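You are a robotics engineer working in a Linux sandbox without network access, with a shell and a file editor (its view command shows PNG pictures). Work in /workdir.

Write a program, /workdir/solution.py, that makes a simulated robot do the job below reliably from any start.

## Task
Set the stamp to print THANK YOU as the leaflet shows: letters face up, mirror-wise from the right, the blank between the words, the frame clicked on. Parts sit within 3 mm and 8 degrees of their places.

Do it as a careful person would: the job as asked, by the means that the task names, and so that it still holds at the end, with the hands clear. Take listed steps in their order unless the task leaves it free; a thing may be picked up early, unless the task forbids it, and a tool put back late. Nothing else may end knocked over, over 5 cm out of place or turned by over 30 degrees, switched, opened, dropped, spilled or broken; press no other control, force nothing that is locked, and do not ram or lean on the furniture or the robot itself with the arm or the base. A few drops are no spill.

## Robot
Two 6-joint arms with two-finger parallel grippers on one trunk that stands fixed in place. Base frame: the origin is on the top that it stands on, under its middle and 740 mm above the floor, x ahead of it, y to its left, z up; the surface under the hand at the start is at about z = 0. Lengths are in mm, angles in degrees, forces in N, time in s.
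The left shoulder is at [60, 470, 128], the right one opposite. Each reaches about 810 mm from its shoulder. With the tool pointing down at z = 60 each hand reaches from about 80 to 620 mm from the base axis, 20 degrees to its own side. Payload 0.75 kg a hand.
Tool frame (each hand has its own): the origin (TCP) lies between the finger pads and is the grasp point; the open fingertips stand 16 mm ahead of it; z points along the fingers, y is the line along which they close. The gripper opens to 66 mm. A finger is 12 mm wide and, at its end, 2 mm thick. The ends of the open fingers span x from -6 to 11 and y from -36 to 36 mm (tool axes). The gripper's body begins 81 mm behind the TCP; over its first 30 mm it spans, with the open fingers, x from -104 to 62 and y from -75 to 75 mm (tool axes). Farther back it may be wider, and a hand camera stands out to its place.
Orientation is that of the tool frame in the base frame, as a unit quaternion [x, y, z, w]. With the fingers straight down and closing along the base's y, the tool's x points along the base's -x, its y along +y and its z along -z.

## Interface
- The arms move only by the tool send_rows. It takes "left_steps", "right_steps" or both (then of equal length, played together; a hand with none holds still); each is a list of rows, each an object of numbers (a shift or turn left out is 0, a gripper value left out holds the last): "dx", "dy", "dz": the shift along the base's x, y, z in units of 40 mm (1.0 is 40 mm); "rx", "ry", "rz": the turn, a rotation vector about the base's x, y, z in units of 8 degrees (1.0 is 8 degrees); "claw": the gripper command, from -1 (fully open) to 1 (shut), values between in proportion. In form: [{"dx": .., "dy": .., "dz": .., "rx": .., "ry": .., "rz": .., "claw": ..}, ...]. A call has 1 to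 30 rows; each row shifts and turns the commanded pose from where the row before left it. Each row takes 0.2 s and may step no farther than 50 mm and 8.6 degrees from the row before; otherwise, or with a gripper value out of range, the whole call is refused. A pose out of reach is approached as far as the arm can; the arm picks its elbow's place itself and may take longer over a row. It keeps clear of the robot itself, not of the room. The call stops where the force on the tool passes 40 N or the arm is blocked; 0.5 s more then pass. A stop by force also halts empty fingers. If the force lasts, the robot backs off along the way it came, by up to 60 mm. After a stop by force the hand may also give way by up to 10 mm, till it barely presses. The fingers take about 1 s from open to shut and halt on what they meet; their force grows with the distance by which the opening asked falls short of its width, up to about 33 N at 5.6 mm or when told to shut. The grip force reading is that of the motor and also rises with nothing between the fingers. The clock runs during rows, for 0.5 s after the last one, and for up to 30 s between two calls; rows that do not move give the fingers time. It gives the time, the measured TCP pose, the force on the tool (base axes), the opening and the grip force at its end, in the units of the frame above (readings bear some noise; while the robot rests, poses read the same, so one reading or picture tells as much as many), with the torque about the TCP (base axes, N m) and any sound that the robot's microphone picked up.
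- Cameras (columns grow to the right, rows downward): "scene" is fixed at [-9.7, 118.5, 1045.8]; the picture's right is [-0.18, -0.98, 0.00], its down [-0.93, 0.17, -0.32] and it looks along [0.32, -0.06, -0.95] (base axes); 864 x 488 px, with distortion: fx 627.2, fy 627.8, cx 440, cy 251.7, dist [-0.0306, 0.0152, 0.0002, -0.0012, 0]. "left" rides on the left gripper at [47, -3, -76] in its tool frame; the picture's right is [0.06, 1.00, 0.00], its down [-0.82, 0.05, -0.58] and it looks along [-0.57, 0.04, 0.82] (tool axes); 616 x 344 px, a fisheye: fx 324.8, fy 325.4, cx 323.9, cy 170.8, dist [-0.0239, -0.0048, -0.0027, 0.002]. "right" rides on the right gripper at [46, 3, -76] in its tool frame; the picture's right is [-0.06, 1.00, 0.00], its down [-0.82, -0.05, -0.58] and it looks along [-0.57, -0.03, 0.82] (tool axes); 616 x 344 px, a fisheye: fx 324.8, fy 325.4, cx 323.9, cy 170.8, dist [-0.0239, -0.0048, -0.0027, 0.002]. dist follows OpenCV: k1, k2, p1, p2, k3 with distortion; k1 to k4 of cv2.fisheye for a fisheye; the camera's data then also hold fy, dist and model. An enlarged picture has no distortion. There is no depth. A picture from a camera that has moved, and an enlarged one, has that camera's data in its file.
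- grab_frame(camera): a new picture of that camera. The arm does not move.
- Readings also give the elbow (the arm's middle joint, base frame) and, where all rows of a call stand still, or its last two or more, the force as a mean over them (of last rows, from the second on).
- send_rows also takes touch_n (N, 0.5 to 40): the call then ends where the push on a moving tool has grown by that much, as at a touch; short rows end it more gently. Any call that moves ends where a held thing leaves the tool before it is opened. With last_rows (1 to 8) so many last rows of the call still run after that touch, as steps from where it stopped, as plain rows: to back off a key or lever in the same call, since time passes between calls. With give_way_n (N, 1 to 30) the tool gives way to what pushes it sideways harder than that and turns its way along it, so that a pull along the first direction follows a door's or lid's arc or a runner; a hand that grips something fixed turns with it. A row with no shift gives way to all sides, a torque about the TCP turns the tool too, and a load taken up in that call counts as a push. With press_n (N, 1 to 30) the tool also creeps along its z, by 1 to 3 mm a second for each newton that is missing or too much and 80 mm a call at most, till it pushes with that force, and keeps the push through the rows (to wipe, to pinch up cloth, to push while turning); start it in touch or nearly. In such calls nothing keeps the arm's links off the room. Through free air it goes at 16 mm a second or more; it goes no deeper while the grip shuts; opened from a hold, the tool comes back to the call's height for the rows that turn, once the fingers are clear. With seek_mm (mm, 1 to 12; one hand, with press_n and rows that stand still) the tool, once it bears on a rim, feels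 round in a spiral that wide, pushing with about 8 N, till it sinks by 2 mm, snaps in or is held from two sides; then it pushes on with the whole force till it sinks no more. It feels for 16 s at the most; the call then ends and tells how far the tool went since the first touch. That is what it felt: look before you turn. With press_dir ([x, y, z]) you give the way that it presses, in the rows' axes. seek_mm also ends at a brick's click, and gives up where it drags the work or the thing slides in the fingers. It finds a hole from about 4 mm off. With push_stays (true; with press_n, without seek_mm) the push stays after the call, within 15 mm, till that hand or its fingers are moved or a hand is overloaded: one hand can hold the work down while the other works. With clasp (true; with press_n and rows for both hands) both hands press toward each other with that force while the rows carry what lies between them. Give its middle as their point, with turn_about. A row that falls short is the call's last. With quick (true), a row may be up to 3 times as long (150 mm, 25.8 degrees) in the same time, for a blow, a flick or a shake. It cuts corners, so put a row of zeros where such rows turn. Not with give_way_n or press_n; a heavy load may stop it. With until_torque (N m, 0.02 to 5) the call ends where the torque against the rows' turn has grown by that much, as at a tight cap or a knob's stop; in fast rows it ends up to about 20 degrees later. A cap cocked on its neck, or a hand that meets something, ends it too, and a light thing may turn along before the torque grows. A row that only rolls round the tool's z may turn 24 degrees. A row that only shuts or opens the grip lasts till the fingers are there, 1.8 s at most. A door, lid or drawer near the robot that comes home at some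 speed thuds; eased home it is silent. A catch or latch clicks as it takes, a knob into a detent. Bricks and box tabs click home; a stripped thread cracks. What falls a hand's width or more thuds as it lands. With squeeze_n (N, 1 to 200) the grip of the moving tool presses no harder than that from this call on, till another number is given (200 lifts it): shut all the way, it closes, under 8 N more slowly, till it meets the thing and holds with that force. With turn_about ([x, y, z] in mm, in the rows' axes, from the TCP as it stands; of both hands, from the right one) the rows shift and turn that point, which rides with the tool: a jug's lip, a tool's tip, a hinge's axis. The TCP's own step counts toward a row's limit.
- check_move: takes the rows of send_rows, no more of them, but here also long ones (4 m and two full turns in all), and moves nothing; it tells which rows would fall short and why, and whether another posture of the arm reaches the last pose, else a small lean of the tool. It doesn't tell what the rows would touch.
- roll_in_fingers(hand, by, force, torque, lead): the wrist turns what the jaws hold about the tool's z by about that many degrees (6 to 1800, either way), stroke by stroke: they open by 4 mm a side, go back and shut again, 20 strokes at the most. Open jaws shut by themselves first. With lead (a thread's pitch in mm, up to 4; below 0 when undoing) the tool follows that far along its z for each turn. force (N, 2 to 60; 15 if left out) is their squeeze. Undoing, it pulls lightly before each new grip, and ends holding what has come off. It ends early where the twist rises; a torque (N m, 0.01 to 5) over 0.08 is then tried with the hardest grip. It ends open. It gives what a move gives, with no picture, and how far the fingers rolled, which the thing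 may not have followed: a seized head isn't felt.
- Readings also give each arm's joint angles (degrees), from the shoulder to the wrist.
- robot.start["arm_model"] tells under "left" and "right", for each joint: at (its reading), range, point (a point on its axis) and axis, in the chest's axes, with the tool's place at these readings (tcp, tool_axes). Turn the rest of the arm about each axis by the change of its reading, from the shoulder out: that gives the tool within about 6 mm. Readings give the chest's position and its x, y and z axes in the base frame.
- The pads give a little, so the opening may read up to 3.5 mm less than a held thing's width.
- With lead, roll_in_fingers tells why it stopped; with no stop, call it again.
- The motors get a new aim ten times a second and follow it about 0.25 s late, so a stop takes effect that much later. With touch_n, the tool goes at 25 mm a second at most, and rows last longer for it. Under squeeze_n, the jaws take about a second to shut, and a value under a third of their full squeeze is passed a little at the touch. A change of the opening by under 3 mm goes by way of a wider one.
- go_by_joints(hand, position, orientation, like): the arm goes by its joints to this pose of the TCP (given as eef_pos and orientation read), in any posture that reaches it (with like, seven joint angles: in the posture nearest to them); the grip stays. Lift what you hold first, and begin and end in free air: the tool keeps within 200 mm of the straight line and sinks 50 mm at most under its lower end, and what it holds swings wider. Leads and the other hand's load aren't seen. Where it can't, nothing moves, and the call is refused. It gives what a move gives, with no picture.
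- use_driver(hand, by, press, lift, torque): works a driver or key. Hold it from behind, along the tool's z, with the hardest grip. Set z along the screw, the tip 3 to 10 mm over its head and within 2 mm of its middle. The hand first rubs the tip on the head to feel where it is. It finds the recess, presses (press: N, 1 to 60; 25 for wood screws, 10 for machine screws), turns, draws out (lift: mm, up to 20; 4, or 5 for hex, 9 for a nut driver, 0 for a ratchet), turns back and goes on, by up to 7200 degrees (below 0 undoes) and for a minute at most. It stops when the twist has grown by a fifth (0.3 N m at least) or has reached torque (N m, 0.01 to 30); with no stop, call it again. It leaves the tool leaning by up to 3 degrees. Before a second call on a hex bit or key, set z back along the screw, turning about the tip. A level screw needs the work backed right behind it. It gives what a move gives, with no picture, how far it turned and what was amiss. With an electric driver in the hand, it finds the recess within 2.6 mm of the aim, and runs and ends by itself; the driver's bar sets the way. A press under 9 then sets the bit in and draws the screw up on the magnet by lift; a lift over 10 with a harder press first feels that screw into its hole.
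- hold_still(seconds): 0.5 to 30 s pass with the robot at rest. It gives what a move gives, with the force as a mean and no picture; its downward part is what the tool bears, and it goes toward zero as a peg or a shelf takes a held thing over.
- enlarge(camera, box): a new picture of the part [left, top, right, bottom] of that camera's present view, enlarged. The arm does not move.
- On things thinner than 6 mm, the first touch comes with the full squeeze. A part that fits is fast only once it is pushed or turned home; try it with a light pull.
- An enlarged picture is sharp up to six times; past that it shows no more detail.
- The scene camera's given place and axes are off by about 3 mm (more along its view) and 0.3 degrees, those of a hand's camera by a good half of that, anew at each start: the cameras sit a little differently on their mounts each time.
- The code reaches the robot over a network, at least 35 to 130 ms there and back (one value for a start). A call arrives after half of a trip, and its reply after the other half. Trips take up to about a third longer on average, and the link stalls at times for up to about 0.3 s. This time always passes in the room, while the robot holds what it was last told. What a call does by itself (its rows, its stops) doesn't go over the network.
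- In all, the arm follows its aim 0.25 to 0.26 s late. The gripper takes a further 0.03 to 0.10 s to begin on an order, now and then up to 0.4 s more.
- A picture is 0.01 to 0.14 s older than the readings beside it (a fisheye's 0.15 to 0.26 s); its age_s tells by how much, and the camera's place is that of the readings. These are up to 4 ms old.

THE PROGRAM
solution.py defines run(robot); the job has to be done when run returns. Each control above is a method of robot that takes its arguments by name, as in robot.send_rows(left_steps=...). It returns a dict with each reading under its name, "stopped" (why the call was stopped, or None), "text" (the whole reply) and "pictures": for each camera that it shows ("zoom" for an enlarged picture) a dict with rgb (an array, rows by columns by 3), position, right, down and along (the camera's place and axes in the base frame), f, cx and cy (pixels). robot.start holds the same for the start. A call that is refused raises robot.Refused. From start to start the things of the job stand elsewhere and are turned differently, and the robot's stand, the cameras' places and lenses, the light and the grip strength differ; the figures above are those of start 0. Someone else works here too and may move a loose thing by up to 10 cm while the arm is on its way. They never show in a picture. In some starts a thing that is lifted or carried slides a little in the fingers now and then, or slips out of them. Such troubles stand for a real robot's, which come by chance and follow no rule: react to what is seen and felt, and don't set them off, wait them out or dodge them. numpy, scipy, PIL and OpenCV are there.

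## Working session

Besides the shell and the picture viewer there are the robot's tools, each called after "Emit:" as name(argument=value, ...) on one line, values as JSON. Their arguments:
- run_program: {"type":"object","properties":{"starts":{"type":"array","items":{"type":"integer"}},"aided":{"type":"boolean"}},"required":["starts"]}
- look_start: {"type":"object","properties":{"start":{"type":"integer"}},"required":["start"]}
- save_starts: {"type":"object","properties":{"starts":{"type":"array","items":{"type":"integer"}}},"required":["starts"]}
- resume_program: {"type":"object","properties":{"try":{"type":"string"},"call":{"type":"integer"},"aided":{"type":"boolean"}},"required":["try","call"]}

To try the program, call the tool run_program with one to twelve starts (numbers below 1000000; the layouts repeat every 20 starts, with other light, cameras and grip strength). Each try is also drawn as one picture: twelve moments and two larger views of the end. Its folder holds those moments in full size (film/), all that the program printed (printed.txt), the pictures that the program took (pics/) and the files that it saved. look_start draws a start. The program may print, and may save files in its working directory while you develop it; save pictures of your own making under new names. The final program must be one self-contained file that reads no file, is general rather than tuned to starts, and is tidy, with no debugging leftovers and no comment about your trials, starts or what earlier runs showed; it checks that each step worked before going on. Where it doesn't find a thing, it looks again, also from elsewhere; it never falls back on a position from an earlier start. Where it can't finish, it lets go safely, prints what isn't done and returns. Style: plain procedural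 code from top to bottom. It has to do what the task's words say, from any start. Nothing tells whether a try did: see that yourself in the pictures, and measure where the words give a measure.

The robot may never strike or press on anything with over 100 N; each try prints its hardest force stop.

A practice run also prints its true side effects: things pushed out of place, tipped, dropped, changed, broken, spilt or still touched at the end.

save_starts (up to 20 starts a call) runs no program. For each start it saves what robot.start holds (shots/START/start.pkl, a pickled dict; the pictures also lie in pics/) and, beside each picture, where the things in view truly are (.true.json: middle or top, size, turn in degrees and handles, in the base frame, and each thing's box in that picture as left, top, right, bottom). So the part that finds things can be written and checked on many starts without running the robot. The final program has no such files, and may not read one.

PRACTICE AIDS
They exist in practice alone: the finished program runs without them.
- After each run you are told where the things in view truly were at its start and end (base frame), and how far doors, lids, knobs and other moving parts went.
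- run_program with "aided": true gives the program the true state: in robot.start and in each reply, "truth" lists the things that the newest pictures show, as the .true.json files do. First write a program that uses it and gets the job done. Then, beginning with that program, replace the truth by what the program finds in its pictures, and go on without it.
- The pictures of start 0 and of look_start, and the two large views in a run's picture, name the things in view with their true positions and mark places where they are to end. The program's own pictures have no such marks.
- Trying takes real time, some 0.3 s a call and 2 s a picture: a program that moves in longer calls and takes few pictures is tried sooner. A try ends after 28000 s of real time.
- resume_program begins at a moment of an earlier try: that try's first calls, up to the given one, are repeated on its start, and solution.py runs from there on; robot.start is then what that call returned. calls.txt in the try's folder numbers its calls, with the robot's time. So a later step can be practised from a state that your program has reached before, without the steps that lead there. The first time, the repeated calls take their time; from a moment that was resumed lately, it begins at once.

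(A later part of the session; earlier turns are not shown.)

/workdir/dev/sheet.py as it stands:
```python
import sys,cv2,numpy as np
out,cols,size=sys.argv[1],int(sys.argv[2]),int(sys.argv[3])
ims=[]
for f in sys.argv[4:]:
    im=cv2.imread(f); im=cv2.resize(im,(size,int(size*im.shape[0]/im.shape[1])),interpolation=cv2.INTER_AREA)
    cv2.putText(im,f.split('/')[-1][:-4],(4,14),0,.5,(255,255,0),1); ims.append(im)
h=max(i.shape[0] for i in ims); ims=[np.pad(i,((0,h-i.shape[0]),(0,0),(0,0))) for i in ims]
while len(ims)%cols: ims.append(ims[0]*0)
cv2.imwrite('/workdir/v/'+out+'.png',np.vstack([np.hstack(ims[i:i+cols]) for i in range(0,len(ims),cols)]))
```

```bash
cd /workdir; f() { grep -v -E '^\S+\s+\S+\s+\S+\s+\S+\s{3,}([A-Z]|blank|None|leaflet|board) ' $1 | sed -E 's/cpu +[0-9]+//; s/ +/ /g' | cut -c1-200; }; f runs/010_start0/log.txt | awk 'f;/\[205/{f=1}' | grep -v -E 'leaflet|board|^\[[0-9 .s]+\] ([A-Z]|blank) \[' | head -100
```

```text
[205 381.4s ] move_on None [475.3 -95.5 6.8] h157.8 z[0.76, 0.65, -0.01] cl0.00 sc0.83
[205 381.4s ] = plan_move None
[205 381.4s ] MISHAP there is no way to grip the block
[205 381.4s ] recover 
[207 394.7s ] survey 
[219 394.7s ] holder [ 243.5 -103.2 30.4] h-8.2 z[-0.01, 0.01, 1.0]
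[219 394.7s ] frame frame [387.7 -25.1 18. ] h-90.3 z[-0.01, 0.02, 1.0] cl0.00 sc0.00
[219 394.7s ] = survey 
[219 394.7s ] inspect None [472.1 -96.2 7. ] h-27.1 z[0.78, 0.63, 0.0] cl0.00 sc0.82
[221 436.4s ] = examine_block None [471.5 -91.7 5.7] h-62.7 z[0.76, 0.65, -0.0] cl0.00 sc0.73 bias [ 0.3 -0. 1. -0.3 -1.5 1. ]
[221 436.4s ] move_on None [471.5 -91.7 5.7] h-62.7 z[0.76, 0.65, -0.0] cl0.00 sc0.73
[221 436.4s ] = plan_move right cost 70 seat False grip [-14.7 0. 22.5] h0.0 z[0.99, 0.0, 0.1] tool [488.4 -76.9 20.4] h-139.3 z[0.08, 0.06, -0.99] -> [ 148.9 -207. 21.7] h-150.0 z[0.09, 0.05, -0.99]
[224 450.4s ] = examine_block None [471.3 -95.2 7.2] h16.1 z[0.76, 0.66, 0.02] cl0.00 sc0.83 bias [ 0.1 -0.6 0.8 1. -1.3 -1.7]
[229 459.6s ] = grasp False open 26.2 tool [483. -84.6 48.7] h-139.0 z[0.08, 0.06, -1.0]
[229 459.6s ] move_on None [471.3 -95.2 7.2] h16.1 z[0.76, 0.66, 0.02] cl0.00 sc0.83
[229 459.6s ] = plan_move right cost 64 seat False grip [-14.7 0. 22.5] h0.0 z[0.99, 0.0, 0.1] tool [488. -80.6 22.3] h-139.0 z[0.1, 0.07, -0.99] -> [ 148.9 -207. 21.7] h-150.0 z[0.09, 0.05, -0.99]
[231 465.4s ] = examine_block None [470.1 -96.2 6.7] h63.1 z[0.76, 0.65, 0.01] cl0.00 sc0.83 bias [ 0.1 -0.6 0.7 0.8 -0.9 -1.7]
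[236 474.0s ] = grasp False open 25.8 tool [480.5 -87.4 46.9] h-139.2 z[0.06, 0.06, -1.0]
[236 474.0s ] move_on None [470.1 -96.2 6.7] h63.1 z[0.76, 0.65, 0.01] cl0.00 sc0.83
[236 474.0s ] = plan_move right cost 64 seat False grip [-14.7 0. 22.5] h0.0 z[0.99, 0.0, 0.1] tool [486.9 -81.7 21.7] h-139.1 z[0.08, 0.08, -0.99] -> [ 148.9 -207. 21.7] h-150.0 z[0.09, 0.05, -0.99]
[238 479.9s ] = examine_block None [469.7 -97.5 6.6] h-2.5 z[0.75, 0.66, 0.01] cl0.00 sc0.81 bias [ 0.1 -0.5 0.6 1.2 -0.7 -1.6]
[243 488.4s ] = grasp False open 26.2 tool [483.8 -85.9 54.3] h-138.1 z[0.08, 0.06, -1.0]
[243 488.4s ] move_on None [469.7 -97.5 6.6] h-2.5 z[0.75, 0.66, 0.01] cl0.00 sc0.81
[243 488.4s ] = plan_move right cost 64 seat False grip [-14.7 0. 22.5] h0.0 z[0.99, 0.0, 0.1] tool [486.4 -82.6 21.5] h-138.4 z[0.09, 0.07, -0.99] -> [ 148.9 -207. 21.7] h-150.0 z[0.09, 0.05, -0.99]
[245 494.3s ] = examine_block None [468.9 -97.9 6.8] h-2.2 z[0.76, 0.65, 0.01] cl0.00 sc0.82 bias [ 0.1 -0.5 0.5 1.4 -0.5 -1.6]
[248 499.2s ] = grasp True open 13.9 tool [486. -82.5 22.6] h-139.8 z[0.09, 0.07, -0.99]
[248 499.2s ] set_down [ 129.4 -218.3 7. ] h30.0 z[0.87, 0.5, 0.0]
[253 508.1s ] = set_down 
[253 508.1s ] move_on None [ 129.4 -218.3 7. ] h30.0 z[0.87, 0.5, 0.0] cl0.00 sc0.82
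[253 508.1s ] = plan_move right cost 81 seat False grip [-14.1 0. 25.7] h-0.0 z[0.87, -0.0, -0.5] tool [ 151.6 -205.5 21.1] h30.0 z[-0.43, -0.25, -0.87] -> [313.4 128.2 39.5] h60.0 z[0.35, 0.6, -0.72]
[255 515.5s ] = examine_block Y [ 128.8 -217.1 7.1] h60.9 z[0.85, 0.52, -0.0] cl0.25 sc0.81 bias [ 0. -0.6 0.6 1.3 -0.7 -2. ]
[255 515.5s ] move_on Y [ 128.8 -217.1 7.1] h60.9 z[0.85, 0.52, -0.0] cl0.25 sc0.81
[255 515.5s ] = plan_move right cost 114 seat False grip [14.1 0. 25.7] h180.0 z[-0.87, 0.0, -0.5] tool [ 150.8 -203.7 21.1] h31.2 z[-0.43, -0.26, -0.86] -> [ 136.7 -201.9 30.5] h-30.0 z[0.6, -0.35, -
[257 522.5s ] = examine_block Y [ 129.3 -216.8 7.3] h26.5 z[0.86, 0.51, -0.0] cl0.27 sc0.81 bias [ 0.1 -0.6 0.7 1.3 -0.8 -2. ]
[260 527.3s ] = grasp True open 13.9 tool [ 151.6 -203.1 21. ] h31.1 z[-0.43, -0.26, -0.86]
[260 527.3s ] set_down [ 147.2 -208. 0. ] h150.0 z[0.0, 0.0, 1.0]
[265 538.0s ] = set_down 
[265 538.0s ] move_on Y [ 147.2 -208. 0. ] h150.0 z[0.0, 0.0, 1.0] cl0.27 sc0.81
[265 538.0s ] = plan_move right cost 8 seat True grip [ 3. 0. 31.5] h180.0 z[0.0, 0.0, -1.0] tool [ 144.6 -206.5 31.5] h-30.0 z[0.0, 0.0, -1.0] -> [209.1 -98. 51.4] h171.8 z[0.01, -0.01, -1.0]
[267 540.6s ] = examine_block Y [ 142.8 -204.9 -0.6] h150.9 z[0.0, 0.01, 1.0] cl1.00 sc0.89 bias [-0.1 -0.8 0.7 0.8 -1. -2.1]
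[270 546.2s ] = grasp True open 13.9 tool [ 140.4 -203.2 29.8] h-28.7 z[-0.0, -0.01, -1.0]
[270 546.2s ] insert 
[272 552.5s ] = compare_with_seat err [-1.3 -0.5 32.5 -0.5 0. -1.2] held [-0.8 -0.1 -4.2 -0.2 0.3 0. ] holder [ 244.2 -103.2 32.9] h-6.3 z[-0.01, 0.01, 1.0] sc [0.72, 0.72, 0.67]
[274 555.3s ] = compare_with_seat err [-2.1 -0.9 12.4 -0.1 1.4 -0.1] held [-0.2 -0. -4. -0.3 1.7 -0.1] holder [ 244.3 -102.6 33.3] h-6.3 z[-0.0, 0.0, 1.0] sc [0.72, 0.72, 0.73]
[276 557.7s ] = compare_with_seat err [-1.4 -0.8 0.2 -1.8 1.1 -0.2] held [ 0.1 -0.9 -4.9 1.5 1.5 0.1] holder [ 244.4 -102.9 33.5] h-6.3 z[-0.01, 0.01, 1.0] sc [0.7, 0.68, 0.68]
[278 561.9s ] = insert True
[279 561.9s ] = confirm_seat [-1.5 -0.1 1.6 -0.2 0.6 -0.2] seated (0, 1, 2, 3, 4, 5, 6) sc [0.74, 0.74, 0.79]
[279 561.9s ] move_on O [459.7 20.7 9. ] h100.1 z[0.0, -0.0, 1.0] cl1.00 sc0.92
[279 561.9s ] = plan_move left cost 48 seat True grip [ 1.5 -0. 31.8] h-0.0 z[-0.41, 0.0, -0.91] tool [459.4 22.2 40.8] h100.1 z[0.07, -0.4, -0.91] -> [186.8 -96.5 54.6] h173.7 z[0.41, -0.05, -0.91]
[282 569.4s ] = examine_block O [458.2 23. 9.2] h101.1 z[0.0, 0.01, 1.0] cl1.00 sc0.95 bias [ 0.3 0.1 0.8 -0.5 -1.6 1. ]
[285 574.5s ] = grasp True open 13.9 tool [460.3 25.1 41. ] h101.0 z[0.08, -0.4, -0.91]
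[285 574.5s ] insert 
[287 578.6s ] = compare_with_seat err [ 2.3 0.2 32.5 2.5 -0.4 0.1] held [-1.4 0.3 2.9 -0.1 -0.2 1.6] holder [ 236.7 -105.5 33.1] h-8.1 z[0.01, 0.02, 1.0] sc [0.75, 0.75, 0.65]
[289 581.4s ] = compare_with_seat err [-1.2 -0.1 10.5 0.6 0.5 0.5] held [-1.4 0.3 3. -0.2 -0.1 1.2] holder [ 236.5 -104.7 33.8] h-8.1 z[0.01, 0.02, 1.0] sc [0.78, 0.81, 0.81]
[291 583.9s ] = compare_with_seat err [-1.5 -0.5 7. 0.6 1.2 0.3] held [-0.8 0.2 2.4 -0.1 0.8 1.3] holder [ 237. -104.7 33.1] h-8.1 z[0.01, 0.02, 1.0] sc [0.8, 0.79, 0.79]
[294 587.0s ] = compare_with_seat err [ 0.9 -0.1 12.4 0.6 -1. 1. ] held [-1.4 0.2 2.9 -0.2 -0. 1. ] holder [ 236.4 -104.3 33.4] h-8.5 z[0.01, 0.02, 1.0] sc [0.78, 0.79, 0.79]
[296 589.5s ] = compare_with_seat err [-1.2 -0.4 6.7 0.8 -0.2 -0. ] held [-1.1 0.2 2.6 -0.2 0.4 1.1] holder [ 236.6 -104.5 33.1] h-8.1 z[0.01, 0.02, 1.0] sc [0.75, 0.79, 0.79]
[299 592.5s ] = compare_with_seat err [-2.1 -2.5 15.5 -0.4 -0.5 0.2] held [-1.4 0.2 3. -0. 0. 0.9] holder [ 236.5 -104.1 33.8] h-8.2 z[0.01, 0.02, 1.0] sc [0.77, 0.8, 0.8]
[301 594.4s ] = compare_with_seat err [-0.9 2.4 15.7 1.1 -0.8 0.2] held [-1.4 0.2 2.8 -0.2 -0.1 0.9] holder [ 236.8 -104.4 33.3] h-8.1 z[0.01, 0.02, 1.0] sc [0.76, 0.73, 0.73]
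[304 597.2s ] = compare_with_seat err [-1.5 -0.9 19.4 0. 0. 0.1] held [-1.4 0.2 3. -0.1 -0. 0.9] holder [ 236.7 -104.4 33.1] h-8.1 z[0.01, 0.02, 1.0] sc [0.79, 0.74, 0.74]
[306 599.0s ] = compare_with_seat err [ 0.3 -1.3 16.3 -0.2 -0.6 0.4] held [-1.4 0.1 2.9 -0.1 -0.1 0.8] holder [ 236.6 -104.4 33.2] h-8.1 z[0.01, 0.02, 1.0] sc [0.78, 0.78, 0.78]
[308 601.4s ] = compare_with_seat err [-5. -1.6 10.3 -0.6 2.4 0.3] held [-1.1 0.2 2.6 -0.3 0.2 0.6] holder [ 239.8 -105.1 35.3] h-8.2 z[-0.04, 0.01, 1.0] sc [0.75, 0.6, 0.61]
[309 603.0s ] = insert False
[309 603.0s ] set_aside 
[309 603.0s ] set_down [181.7 104. 0. ] h0.0 z[0.0, 0.0, 1.0]
[314 615.5s ] = set_down 
[314 615.5s ] move_on O [181.7 104. 0. ] h0.0 z[0.0, 0.0, 1.0] cl1.00 sc0.95
[314 615.5s ] = plan_move left cost 42 seat True grip [ 0.4 -0. 31.9] h-0.0 z[-0.31, 0.0, -0.95] tool [182.1 104. 31.9] h-0.0 z[-0.31, 0.0, -0.95] -> [182.8 -96.7 54.8] h172.0 z[0.34, -0.06, -0.94]
[316 617.1s ] = examine_block O [185.8 102.6 0.1] h1.4 z[0.0, -0.0, 1.0] cl1.00 sc0.92 bias [ 0.4 -0.1 1.2 -0.4 -1.6 0.9]
[319 622.4s ] = grasp True open 13.9 tool [187.2 102.1 32. ] h1.5 z[-0.31, -0.0, -0.95]
[319 622.4s ] insert 
[321 629.1s ] = compare_with_seat err [ 2.5 -1.2 30.2 1.2 -2.4 -0.4] held [-3.8 0.1 4. -0.1 -0.2 0.4] holder [ 235.6 -104.5 32.8] h-8.1 z[0.01, 0.02, 1.0] sc [0.75, 0.75, 0.7]
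[323 631.7s ] = compare_with_seat err [-4.1 -2.7 13.9 -0.3 0.1 -0.2] held [-3.8 0.1 4. 0. -0.3 0.5] holder [ 235.6 -103.5 33.3] h-8.1 z[0.01, 0.01, 1.0] sc [0.77, 0.74, 0.74]
[325 633.6s ] = compare_with_seat err [-0.4 1.8 12.9 0.9 -0.6 0.4] held [-3.8 0.1 3.9 0. -0.2 0.4] holder [ 235.8 -103.8 33.2] h-8.1 z[0.01, 0.02, 1.0] sc [0.73, 0.76, 0.76]
[327 636.2s ] = compare_with_seat err [ 0.4 -1.2 11.1 -0.1 1.9 0.7] held [-3.3 0.1 3.7 -0. 0.5 0.4] holder [ 232.5 -104.3 32. ] h-8.6 z[-0.03, 0.01, 1.0] sc [0.77, 0.46, 0.52]
[330 639.1s ] = compare_with_seat err [-1.7 -2.7 14.9 0.2 -3.4 -0.6] held [-3.9 0. 4.1 0.1 -0.3 0.5] holder [ 230.5 -103.2 33.5] h-8.2 z[0.02, 0.01, 1.0] sc [0.76, 0.67, 0.67]
[332 641.0s ] = compare_with_seat err [-1.4 0.9 15.2 0.8 -4.3 0.5] held [-3.8 0.1 3.8 -0. -0.3 0.4] holder [ 231.1 -103.2 33.7] h-8.2 z[0.02, 0.01, 1.0] sc [0.76, 0.64, 0.65]
[334 643.5s ] = compare_with_seat err [-3.1 -2.3 11.2 0.2 -2.4 -0.1] held [-3.4 0.1 3.7 -0. 0.4 0.3] holder [ 234.6 -104. 33.6] h-8.1 z[-0.01, 0.01, 1.0] sc [0.79, 0.77, 0.78]
[337 646.7s ] = compare_with_seat err [-3.8 -1.3 17.1 0.6 -1.4 -0.4] held [-3.8 0.1 4.1 -0. -0.2 0.3] holder [ 236. -103.8 32.8] h-7.9 z[0.01, 0.02, 1.0] sc [0.81, 0.75, 0.75]
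[339 648.5s ] = compare_with_seat err [-0.2 -0.4 15.9 0.9 -2.3 -0. ] held [-3.8 0.1 3.9 -0. -0.3 0.3] holder [ 236. -104.1 32.7] h-8.0 z[0.01, 0.02, 1.0] sc [0.77, 0.74, 0.74]
[341 651.0s ] = compare_with_seat err [ 2.4 -3.3 10.9 -0.1 -1.3 0.3] held [-3.8 0.1 4. -0.1 -0.2 0.2] holder [ 234.8 -103.8 33.9] h-8.0 z[-0.02, 0.01, 1.0] sc [0.75, 0.7, 0.77]
[344 654.0s ] = compare_with_seat err [-3.8 -2.9 19.5 -0.1 -1.6 0. ] held [-3.8 0.1 3.9 -0.1 -0.3 0.2] holder [ 236. -104.1 33. ] h-8.0 z[0.01, 0.02, 1.0] sc [0.76, 0.76, 0.76]
[346 656.0s ] = compare_with_seat err [ 0.8 0.7 13.6 1.2 -2.5 0. ] held [-3.8 0.1 4. -0. -0.3 0.2] holder [ 235.9 -104.1 32.8] h-8.0 z[0.01, 0.02, 1.0] sc [0.79, 0.74, 0.74]
[348 658.5s ] = compare_with_seat err [ 1.8 -1.6 11.1 0.5 -1.9 0.3] held [-3.8 0.1 3.9 -0.2 -0.3 0. ] holder [ 235. -104.1 33.3] h-7.7 z[-0.01, 0.02, 1.0] sc [0.75, 0.75, 0.76]
[349 660.0s ] = insert False
[349 660.0s ] set_aside 
[349 660.0s ] set_down [181.7 104. 0. ] h0.0 z[0.0, 0.0, 1.0]
[354 672.4s ] = set_down 
[354 672.4s ] move_on O [181.7 104. 0. ] h0.0 z[0.0, 0.0, 1.0] cl1.00 sc0.92
[354 672.4s ] = plan_move left cost 42 seat True grip [ 0.4 -0. 31.9] h-0.0 z[-0.31, 0.0, -0.95] tool [182.1 104. 31.9] h-0.0 z[-0.31, 0.0, -0.95] -> [178.6 -96.2 54.6] h172.6 z[0.31, -0.06, -0.95]
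[356 673.9s ] = examine_block O [183.9 102.3 0.1] h-0.4 z[0.0, -0.0, 1.0] cl1.00 sc0.92 bias [ 0.5 -0.2 1.4 -0.4 -1.7 0.9]
[359 679.5s ] = grasp True open 13.9 tool [184.8 101.4 33.8] h-0.5 z[-0.31, -0.0, -0.95]
[359 679.5s ] insert 
[361 686.2s ] = compare_with_seat err [-1. 0.7 34.1 1.2 -0.4 -0. ] held [-2.4 0. 5.6 0. -0.1 -0. ] holder [ 235.7 -104.6 32.9] h-7.6 z[0.01, 0.02, 1.0] sc [0.76, 0.76, 0.72]
[363 688.8s ] = compare_with_seat err [-4.5 -2.2 16.7 0. 0.2 0.2] held [-2.4 0. 5.5 0.1 -0.2 0. ] holder [ 235.7 -104.1 33. ] h-7.6 z[0.01, 0.02, 1.0] sc [0.77, 0.75, 0.75]
[365 690.7s ] = compare_with_seat err [ 0.2 -0.4 16.3 0.4 -0.8 0.2] held [-2.4 -0. 5.6 0.1 -0.1 0.1] holder [ 235.7 -103.9 32.9] h-7.6 z[0.01, 0.02, 1.0] sc [0.78, 0.73, 0.73]
[367 693.2s ] = compare_with_seat err [-1.3 -1.5 9.8 -0.6 0.7 0.4] held [-2.3 0. 5.4 -0. -0.3 -0. ] holder [ 236. -104.3 35.2] h-7.7 z[-0.02, 0.01, 1.0] sc [0.77, 0.62, 0.63]
[370 696.3s ] = compare_with_seat err [ 0. -2. 17. 1.2 -1.5 -0.1] held [-2.4 0. 5.6 0. -0.1 0. ] holder [ 234.3 -104.1 33.2] h-7.6 z[0.0, 0.02, 1.0] sc [0.81, 0.66, 0.66]
[372 698.1s ] = compare_with_seat err [-1.5 0.7 13. 1.8 -1.7 0.2] held [-2.4 0. 5.6 0. -0.1 0. ] holder [ 235.9 -104.3 33.2] h-7.6 z[0.01, 0.01, 1.0] sc [0.77, 0.75, 0.75]
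[374 700.6s ] = compare_with_seat err [-1.1 -0.5 6.2 1.8 -1.5 -0.3] held [-1.9 -0. 5.2 0.2 0.5 0.1] holder [ 235.8 -104.5 33. ] h-7.4 z[0.01, 0.01, 1.0] sc [0.77, 0.79, 0.8]
```

```bash
cd /workdir; cat > dev/lg.sh <<'EOF'
#!/bin/bash
# lg.sh run from to [pattern]
sed -E 's/cpu +[0-9]+//; s/ +/ /g; s/\[ /[/g; s/compare_with_seat/cmp/; s/examine_/ex_/; s/ holder \[[^]]*\] h[-0-9.]+ z\[[^]]*\] sc/ sc/; s/z\[-?0.0, -?0.0, 1.0\]/up/g' runs/$1/log.txt | awk -v a=${2:-0} -v b=${3:-99999} '{n=$1; gsub(/\[/,"",n); if (n+0>=a && n+0<=b) print}' | grep -v -E '^\[[0-9 .s]+\] (leaflet|board|[A-Z] \[|blank \[|= survey|insert $|= set_down)' | grep -E "${4:-.}" | cut -c1-190
EOF
chmod +x dev/lg.sh; dev/lg.sh 010_start1 0 999 'MISHAP|STOPPED|confirm|frame|HEARD|letters|grasp False|insert False' | head -70
```

```text
[21 3.8s ] frame frame [377.9 -21. 21.3] h89.6 z[-0.0, 0.02, 1.0] cl0.00 sc0.00
[40 85.0s ] = confirm_seat [-0.1 0.1 0.5 0.5 -0.4 -0.2] seated (0,) sc [0.82, 0.82, 0.94]
[58 119.2s ] = confirm_seat [-1. 0.2 0.7 -0.1 -0.2 0.1] seated (0, 1) sc [0.83, 0.83, 0.93]
[80 148.2s ] = confirm_seat [-1.8 0.3 0.6 0. 0.1 0. ] seated (0, 1, 2) sc [0.81, 0.81, 0.93]
[97 173.4s ] = confirm_seat [-0.8 -0.4 0.1 -0.3 -0.1 0. ] seated (0, 1, 2, 3) sc [0.77, 0.78, 0.92]
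[113 201.0s ] = confirm_seat [1. -0.4 1.3 -0. 0.5 -0.2] seated (0, 1, 2, 3, 4) sc [0.85, 0.85, 0.93]
[135 232.9s ] = confirm_seat [-1.1 -0.3 0.3 -0.4 0.1 -0.2] seated (0, 1, 2, 3, 4, 5) sc [0.79, 0.79, 0.9]
[152 263.6s ] = confirm_seat [-1.2 0.3 0.4 -0.2 0.2 -0.1] seated (0, 1, 2, 3, 4, 5, 6) sc [0.79, 0.79, 0.93]
[173 293.4s ] = confirm_seat [-1.2 0.2 0.4 -0.1 0.4 0.4] seated (0, 1, 2, 3, 4, 5, 6, 7) sc [0.79, 0.79, 0.92]
[190 323.7s ] = confirm_seat [-1.5 -0.4 0.5 0.2 0.2 0.2] seated (0, 1, 2, 3, 4, 5, 6, 7, 8) sc [0.74, 0.74, 0.91]
[190 323.7s ] check_letters 
[194 328.8s ] = check_letters (0, 1, 2, 3, 4, 5, 6, 7, 8)
[194 328.8s ] move_on frame [377.9 -21. 21.3] h89.6 z[-0.0, 0.02, 1.0] cl0.00 sc0.00
[197 337.1s ] = ex_frame frame [377. -19.6 21.8] h90.1 z[-0.01, -0.0, 1.0] cl0.00 sc0.00 bias [0.6 -0. 0. -0.2 1.2 -1.3]
[220 366.8s ] = insert False
[225 376.5s ] move_on frame [147.2 -138.7 6. ] h90.0 up cl0.00 sc0.00
[227 378.3s ] = ex_frame frame [148. -137.5 5.1] h89.6 up cl0.00 sc0.00 bias [0.6 -0.1 0. -0.2 1.4 -1.2]
[234 390.6s ] MISHAP the holder has moved
[250 396.1s ] frame frame [226.6 50.6 63. ] h21.8 z[0.01, -0.22, 0.98] cl0.00 sc0.00
[255 449.2s ] check_letters 
[259 454.3s ] = check_letters (0, 1, 2, 3, 4, 5, 6, 7, 8)
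[259 454.3s ] move_on frame [147.2 -138.7 6. ] h90.0 up cl0.00 sc0.00
[261 458.5s ] = ex_frame frame [147. -137.8 5.5] h90.3 up cl0.00 sc0.00 bias [0.6 -0.1 0. -0.2 1.6 -1.2]
[290 496.5s ] = insert False
[295 506.5s ] move_on frame [147.2 -138.7 6. ] h90.0 up cl0.00 sc0.00
[297 508.2s ] = ex_frame frame [147.6 -138.2 5.9] h90.0 up cl0.00 sc0.00 bias [0.6 -0.2 0. -0.2 1.6 -1.2]
[301 516.5s ] STOPPED stopped in row 14 (right hand): the held thing left the tool; the commanded pose is now the measured one
[301 516.5s ] MISHAP stopped in row 14 (right hand): the held thing left the tool; the commanded pose is now the measured one
[318 521.2s ] frame frame [187.8 -9.5 17.1] h14.4 z[0.02, -0.22, 0.97] cl0.00 sc0.00
[318 521.2s ] check_letters 
[322 583.8s ] = check_letters (0, 1, 2, 3, 4, 5, 6, 7, 8)
[322 583.8s ] move_on frame [187.8 -9.5 17.1] h14.4 z[0.02, -0.22, 0.97] cl0.00 sc0.00
[325 595.3s ] = ex_frame frame [184.9 -14.2 18.6] h14.7 z[0.03, -0.22, 0.98] cl0.00 sc0.00 bias [0.6 -0.2 0. -0.2 1.6 -1.2]
[330 604.0s ] = grasp False open 54.2 tool [181.1 -21.5 92.1] h15.3 z[-0.05, 0.17, -0.98]
[330 604.0s ] move_on frame [184.9 -14.2 18.6] h14.7 z[0.03, -0.22, 0.98] cl0.00 sc0.00
[332 610.3s ] = ex_frame frame [188.2 -12.6 19.1] h14.4 z[0.03, -0.22, 0.98] cl0.00 sc0.00 bias [0.6 -0.2 0. -0.2 1.6 -1.2]
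[337 619.0s ] = grasp False open 54.2 tool [190. -18.3 84.3] h-165.4 z[-0.02, 0.25, -0.97]
[337 619.0s ] move_on frame [188.2 -12.6 19.1] h14.4 z[0.03, -0.22, 0.98] cl0.00 sc0.00
[339 625.1s ] = ex_frame frame [184.7 -14.3 18.4] h14.5 z[0.03, -0.22, 0.97] cl0.00 sc0.00 bias [0.6 -0.2 0. -0.2 1.6 -1.2]
[344 633.7s ] = grasp False open 54.2 tool [178.3 -23.6 79.9] h15.7 z[-0.06, 0.15, -0.99]
[344 633.7s ] move_on frame [184.7 -14.3 18.4] h14.5 z[0.03, -0.22, 0.97] cl0.00 sc0.00
[346 640.3s ] = ex_frame frame [188.4 -10.5 19.1] h16.3 z[0.04, -0.24, 0.97] cl0.00 sc0.00 bias [0.6 -0.2 0. -0.2 1.6 -1.2]
[351 649.0s ] = grasp False open 54.2 tool [193.8 -19.8 78.7] h-164.2 z[-0.02, 0.28, -0.96]
[351 649.0s ] move_on frame [188.4 -10.5 19.1] h16.3 z[0.04, -0.24, 0.97] cl0.00 sc0.00
[353 650.4s ] = ex_frame frame [182.6 -13. 18.8] h22.0 z[0.05, -0.26, 0.96] cl0.00 sc0.00 bias [0.6 -0.2 0. -0.2 1.6 -1.2]
[380 689.4s ] = insert False
[385 699.4s ] move_on frame [147.2 -138.7 6. ] h90.0 up cl0.00 sc0.00
[387 701.3s ] = ex_frame frame [146.1 -138.8 5.8] h89.4 z[-0.01, -0.0, 1.0] cl0.00 sc0.00 bias [0.5 -0.1 0. 0. 1.7 -1.2]
[392 710.0s ] = grasp False open 54.2 tool [142.5 -138.3 73.1] h-90.6 z[-0.01, 0.04, -1.0]
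[392 710.0s ] move_on frame [146.1 -138.8 5.8] h89.4 z[-0.01, -0.0, 1.0] cl0.00 sc0.00
[394 711.8s ] = ex_frame frame [146.5 -138.8 6.1] h89.5 up cl0.00 sc0.00 bias [0.6 -0.2 0. -0.1 1.6 -1.2]
[410 733.1s ] STOPPED stopped in row 5 (right hand): the held thing left the tool; the commanded pose is now the measured one
[410 733.1s ] MISHAP stopped in row 5 (right hand): the held thing left the tool; the commanded pose is now the measured one
[428 737.6s ] frame None
[432 818.9s ] check_letters 
[436 841.6s ] = check_letters (0, 1, 2, 3, 4, 5, 6, 7, 8)
[436 841.6s ] move_on frame [168. 107.3 10.2] h-158.9 z[-0.06, 0.0, 1.0] cl0.00 sc0.00
[436 841.6s ] MISHAP there is no way to grip the frame
[454 856.0s ] frame None
[458 932.6s ] check_letters 
[462 956.9s ] = check_letters (0, 1, 2, 3, 4, 5, 6, 7, 8)
[462 956.9s ] move_on frame [168.2 107.6 10.1] h-158.8 z[-0.06, -0.0, 1.0] cl0.00 sc0.00
[462 956.9s ] MISHAP there is no way to grip the frame
[480 967.9s ] frame None
[484 1043.0s ] check_letters 
[488 1068.2s ] = check_letters (0, 1, 2, 3, 4, 5, 6, 7, 8)
[488 1068.2s ] move_on frame [168.3 108.2 9.7] h21.2 z[-0.06, -0.0, 1.0] cl0.00 sc0.00
[488 1068.2s ] MISHAP there is no way to grip the frame
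[506 1082.7s ] frame None
[510 1165.9s ] check_letters 
```

View /workdir/runs/010_start1/film.png

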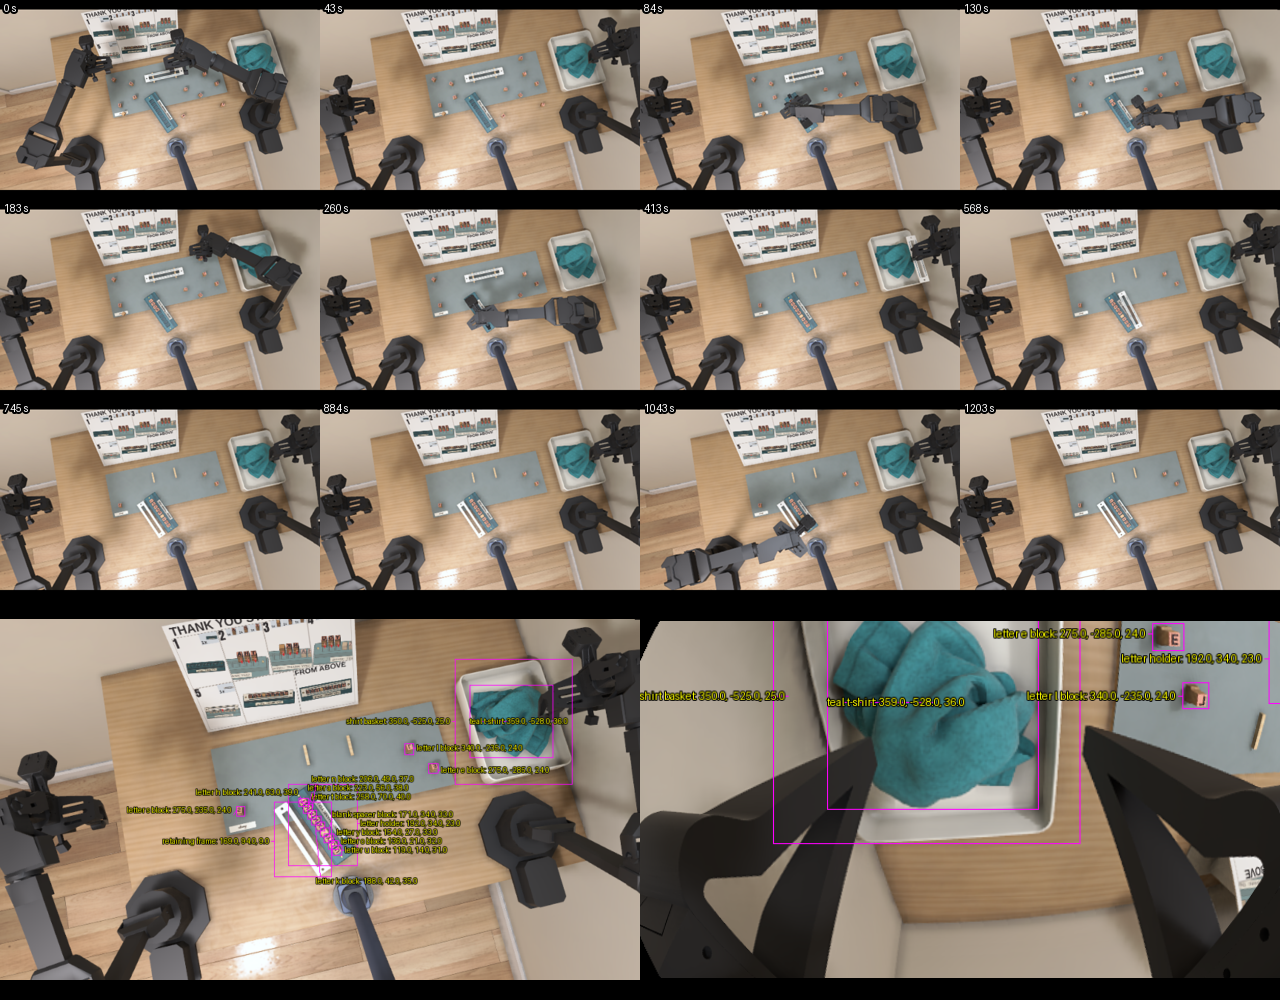

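```bash
cd /workdir; dev/lg.sh 010_start1 194 301 | cut -c1-170| grep -v -E 'ex_frame|survey|recover|check_l|set_'; echo; dev/lg.sh 010_start0 415 999 | cut -c1-170
```

```text
[194 328.8s ] move_on frame [377.9 -21. 21.3] h89.6 z[-0.0, 0.02, 1.0] cl0.00 sc0.00
[194 328.8s ] = plan_move right cost 28 seat True grip [-22. 0. 9.] h180.0 z[0.0, 0.0, -1.0] tool [377.8 -42.8 30.7] h-90.4 z[0.0, -0.02, -1.0] -> [161.6 45.7 52.1] h-158
[200 341.9s ] = grasp True open 39.0 tool [377.9 -40.6 29.4] h-90.0 z[0.01, 0.0, -1.0]
[202 345.6s ] = cmp err [4. 4.8 50.9 0.6 -0.2 0.1] held [2.3 0.1 -2.8 -0.3 0.1 -0.3] sc [0.69, 0.7, 0.61]
[204 348.6s ] = cmp err [0.2 1.5 20.6 0.6 -0. 0.1] held [2.5 0.1 -2.8 -0.4 0. -0.3] sc [0.86, 0.76, 0.76]
[206 351.8s ] = cmp err [1. 2.8 4.2 -0. -0.1 0.1] held [2.3 0.1 -2.9 -0.4 0.1 -0.3] sc [0.88, 0.72, 0.72]
[209 354.9s ] = cmp err [7.5 1.7 23.8 -2.7 0.3 -0. ] held [2.5 0.1 -2.8 -0.4 0. -0.2] sc [0.86, 0.6, 0.67]
[211 356.9s ] = cmp err [-3.7 4.5 24.8 -5.7 1.3 0.1] held [2.5 0.1 -3.2 -0.3 -0.9 -0.2] sc [0.86, 0.62, 0.67]
[214 360.1s ] = cmp err [0.5 2.6 22.3 -2.7 -0.2 0.2] held [2.6 0. -3.4 -0.1 -1.3 -0.1] sc [0.84, 0.58, 0.66]
[217 363.2s ] = cmp err [5.8 2.9 24.4 -3. 0. 0. ] held [2.7 0. -3.4 0.1 -1.3 -0.1] sc [0.85, 0.59, 0.68]
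[219 365.2s ] = cmp err [4.8 2.5 27.5 -3.4 0.1 -0. ] held [2.7 0. -4. 0. -2.6 -0.1] sc [0.85, 0.59, 0.59]
[220 366.8s ] = insert False
[225 376.5s ] move_on frame [147.2 -138.7 6. ] h90.0 up cl0.00 sc0.00
[225 376.5s ] = plan_move right cost 34 seat True grip [3. 0. 12.] h180.0 z[0.0, 0.0, -1.0] tool [147.2 -135.7 18. ] h-90.0 z[0.0, 0.0, -1.0] -> [182.5 36.1 42.9] h-157.5
[230 383.1s ] = grasp True open 39.0 tool [145. -134.8 17.6] h-90.1 z[0.0, 0.0, -1.0]
[232 387.0s ] = cmp err [-48.3 2.4 38.2 -3.1 0.1 0.2] held [0.1 -0. -1.9 0.2 0. 0.5] sc [0.46, 0.48, 0.51]
[234 390.6s ] MISHAP the holder has moved
[250 396.1s ] holder [182.3 49.9 29.9] h22.0 z[-0.08, 0.01, 1.0]
[250 396.1s ] frame frame [226.6 50.6 63. ] h21.8 z[0.01, -0.22, 0.98] cl0.00 sc0.00
[259 454.3s ] move_on frame [147.2 -138.7 6. ] h90.0 up cl0.00 sc0.00
[259 454.3s ] = plan_move right cost 33 seat True grip [3. 0. 12.] h180.0 z[0.0, 0.0, -1.0] tool [147.2 -135.7 18. ] h-90.0 z[0.0, 0.0, -1.0] -> [177.2 47. 56.8] h22.1 z[
[264 463.2s ] = grasp True open 39.0 tool [143.5 -134.4 18. ] h-89.2 z[0.0, -0.0, -1.0]
[266 467.8s ] = cmp err [2.1 1.3 43.9 0.1 0.3 -0.3] held [1.2 -0. -1.7 0. -0.2 0.4] sc [0.83, 0.83, 0.68]
[268 470.6s ] = cmp err [-0.8 -0. 23.2 -0.4 0.1 0. ] held [1.3 -0. -1.7 -0.3 -0.2 0.4] sc [0.87, 0.78, 0.79]
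[270 472.3s ] = cmp err [-0.7 -1.5 18.1 -0.7 -0.3 -0.1] held [1.3 -0. -1.7 -0.3 -0.2 0.4] sc [0.83, 0.79, 0.79]
[272 475.4s ] = cmp err [2.1 1.6 1.9 -0. -0.8 0.2] held [1.3 -0. -1.7 -0.2 -0.2 0.4] sc [0.89, 0.57, 0.57]
[275 478.6s ] = cmp err [-3.7 -1.3 23.5 -0.3 -0.5 -0.3] held [1.3 -0. -1.7 -0.2 -0.2 0.4] sc [0.85, 0.78, 0.79]
[277 480.4s ] = cmp err [-0.8 -1.2 18.9 -0.3 -1.5 -0. ] held [1.3 -0. -1.7 -0.4 -0.2 0.4] sc [0.83, 0.78, 0.78]
[279 483.5s ] = cmp err [-3.4 0.7 -1.5 1. -0.5 0.1] held [1.3 0. -1.7 0.2 -1.7 0.4] sc [0.89, 0.72, 0.72]
[282 487.0s ] = cmp err [1.7 -0. 26.6 0.2 0.1 0. ] held [1.4 0. -1.7 0.1 -1.7 0.4] sc [0.86, 0.69, 0.7]
[284 488.8s ] = cmp err [1.3 0.2 23.5 0.3 0.6 0. ] held [1.5 0. -1.7 0.2 -1.7 0.4] sc [0.86, 0.74, 0.74]
[286 491.9s ] = cmp err [3.5 -0.5 0.4 0.3 0.4 -0.3] held [1.3 0. -1.7 0.1 -1.7 0.4] sc [0.91, 0.58, 0.58]
[289 495.1s ] = cmp err [-2.2 1.9 19.5 -2.4 0. -0. ] held [1.4 -0. -1.7 0.1 -1.7 0.4] sc [0.86, 0.62, 0.69]
[290 496.5s ] = insert False
[295 506.5s ] move_on frame [147.2 -138.7 6. ] h90.0 up cl0.00 sc0.00
[295 506.5s ] = plan_move right cost 31 seat True grip [3. 0. 12.] h180.0 z[0.0, 0.0, -1.0] tool [147.2 -135.7 18. ] h-90.0 z[0.0, 0.0, -1.0] -> [179.7 41.4 62.2] h-157.1
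[300 512.8s ] = grasp True open 39.0 tool [147.2 -134.3 18.5] h-90.1 z[-0.0, -0.0, -1.0]
[301 516.5s ] STOPPED stopped in row 14 (right hand): the held thing left the tool; the commanded pose is now the measured one
[301 516.5s ] MISHAP stopped in row 14 (right hand): the held thing left the tool; the commanded pose is now the measured one

[416 761.6s ] = ex_block U [189.7 31.1 0.7] h1.6 z[0.0, 0.01, 1.0] cl1.00 sc0.92 bias [-0.1 -0.7 0.7 0.9 -1.3 -2.1]
[419 766.8s ] = grasp True open 13.9 tool [187.4 31.9 29.7] h1.6 z[0.0, -0.01, -1.0]
[421 769.4s ] = cmp err [-4.5 -2.3 34. -0.1 0.9 -1.5] held [-1. -0.1 -4.9 -0. -0.5 0.2] sc [0.56, 0.57, 0.37]
[423 771.8s ] = cmp err [-2. 1.3 14.8 0.3 -1.6 -0.2] held [-0.9 0. -5.1 -0.3 -0.4 0.2] sc [0.78, 0.57, 0.57]
[425 773.5s ] = cmp err [-1.8 0.9 11.8 0.6 -0.9 -0.4] held [-1. 0. -5.2 -0.2 -0.6 0.6] sc [0.79, 0.63, 0.63]
[427 775.8s ] = cmp err [1.1 -0.1 0.4 0.3 -2. -0.5] held [-0.1 -0.1 -6.2 0. -0.1 1.4] sc [0.79, 0.62, 0.62]
[429 779.2s ] = insert True
[430 779.2s ] = confirm_seat [0.7 0.2 1.1 0.3 1. -0.3] seated (0, 1, 2, 3, 4, 5, 6, 7, 8) sc [0.66, 0.66, 0.85]
[430 779.2s ] check_letters 
[434 784.1s ] = check_letters (0, 1, 2, 3, 4, 5, 6, 7, 8)
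[434 784.1s ] move_on frame [387.7 -25.1 18. ] h-90.3 z[-0.01, 0.02, 1.0] cl0.00 sc0.00
[434 784.1s ] = plan_move right cost 35 seat True grip [28. 0. 9.] h180.0 z[0.0, 0.0, -1.0] tool [387.4 -52.9 27.7] h89.7 z[0.01, -0.02, -1.0] -> [217.3 -99.8 51.2] h-7.9
[437 794.5s ] = ex_frame frame [385.3 -24.1 22.4] h-88.2 z[-0.02, 0.0, 1.0] cl0.00 sc0.00 bias [-0.3 -0.8 0.7 1.5 -1. -2. ]
[440 799.2s ] = grasp True open 38.8 tool [385.2 -52.3 30.8] h91.6 z[0.02, -0.01, -1.0]
[443 808.5s ] = cmp err [1.8 -0.1 47.5 1.9 -0.6 -0.3] held [-1.1 0.1 -4.5 1.1 0.5 0.6] sc [0.7, 0.7, 0.52]
[445 811.1s ] = cmp err [0.9 -0.6 20.9 0.1 -0.1 -0.1] held [-1.1 0.1 -4.5 0.9 0.5 0.6] sc [0.76, 0.54, 0.59]
[447 814.2s ] = cmp err [-0.5 0.8 5.4 2.6 0. 0.1] held [-0.9 0.1 -4.5 0.8 0.4 0.6] sc [0.83, 0.49, 0.54]
[449 818.0s ] = insert True
[450 818.0s ] = confirm_seat [-0.5 -0.3 0.1 0.3 1. -0.5] seated (0, 1, 2, 3, 4, 5, 6, 7, 8) sc [0.62, 0.68, 0.86]
[450 818.0s ] press_frame 
[453 823.6s ] HEARD heard: snap
[456 831.3s ] = press_frame True
```

```bash
cd /workdir/runs/010_start1; python ../../dev/sheet.py a 4 460 o202_cmp.jpg o204_cmp.jpg o206_cmp.jpg o209_cmp.jpg o268_cmp.jpg o270_cmp.jpg o272_cmp.jpg o279_cmp.jpg
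```

```text
(no output)
```

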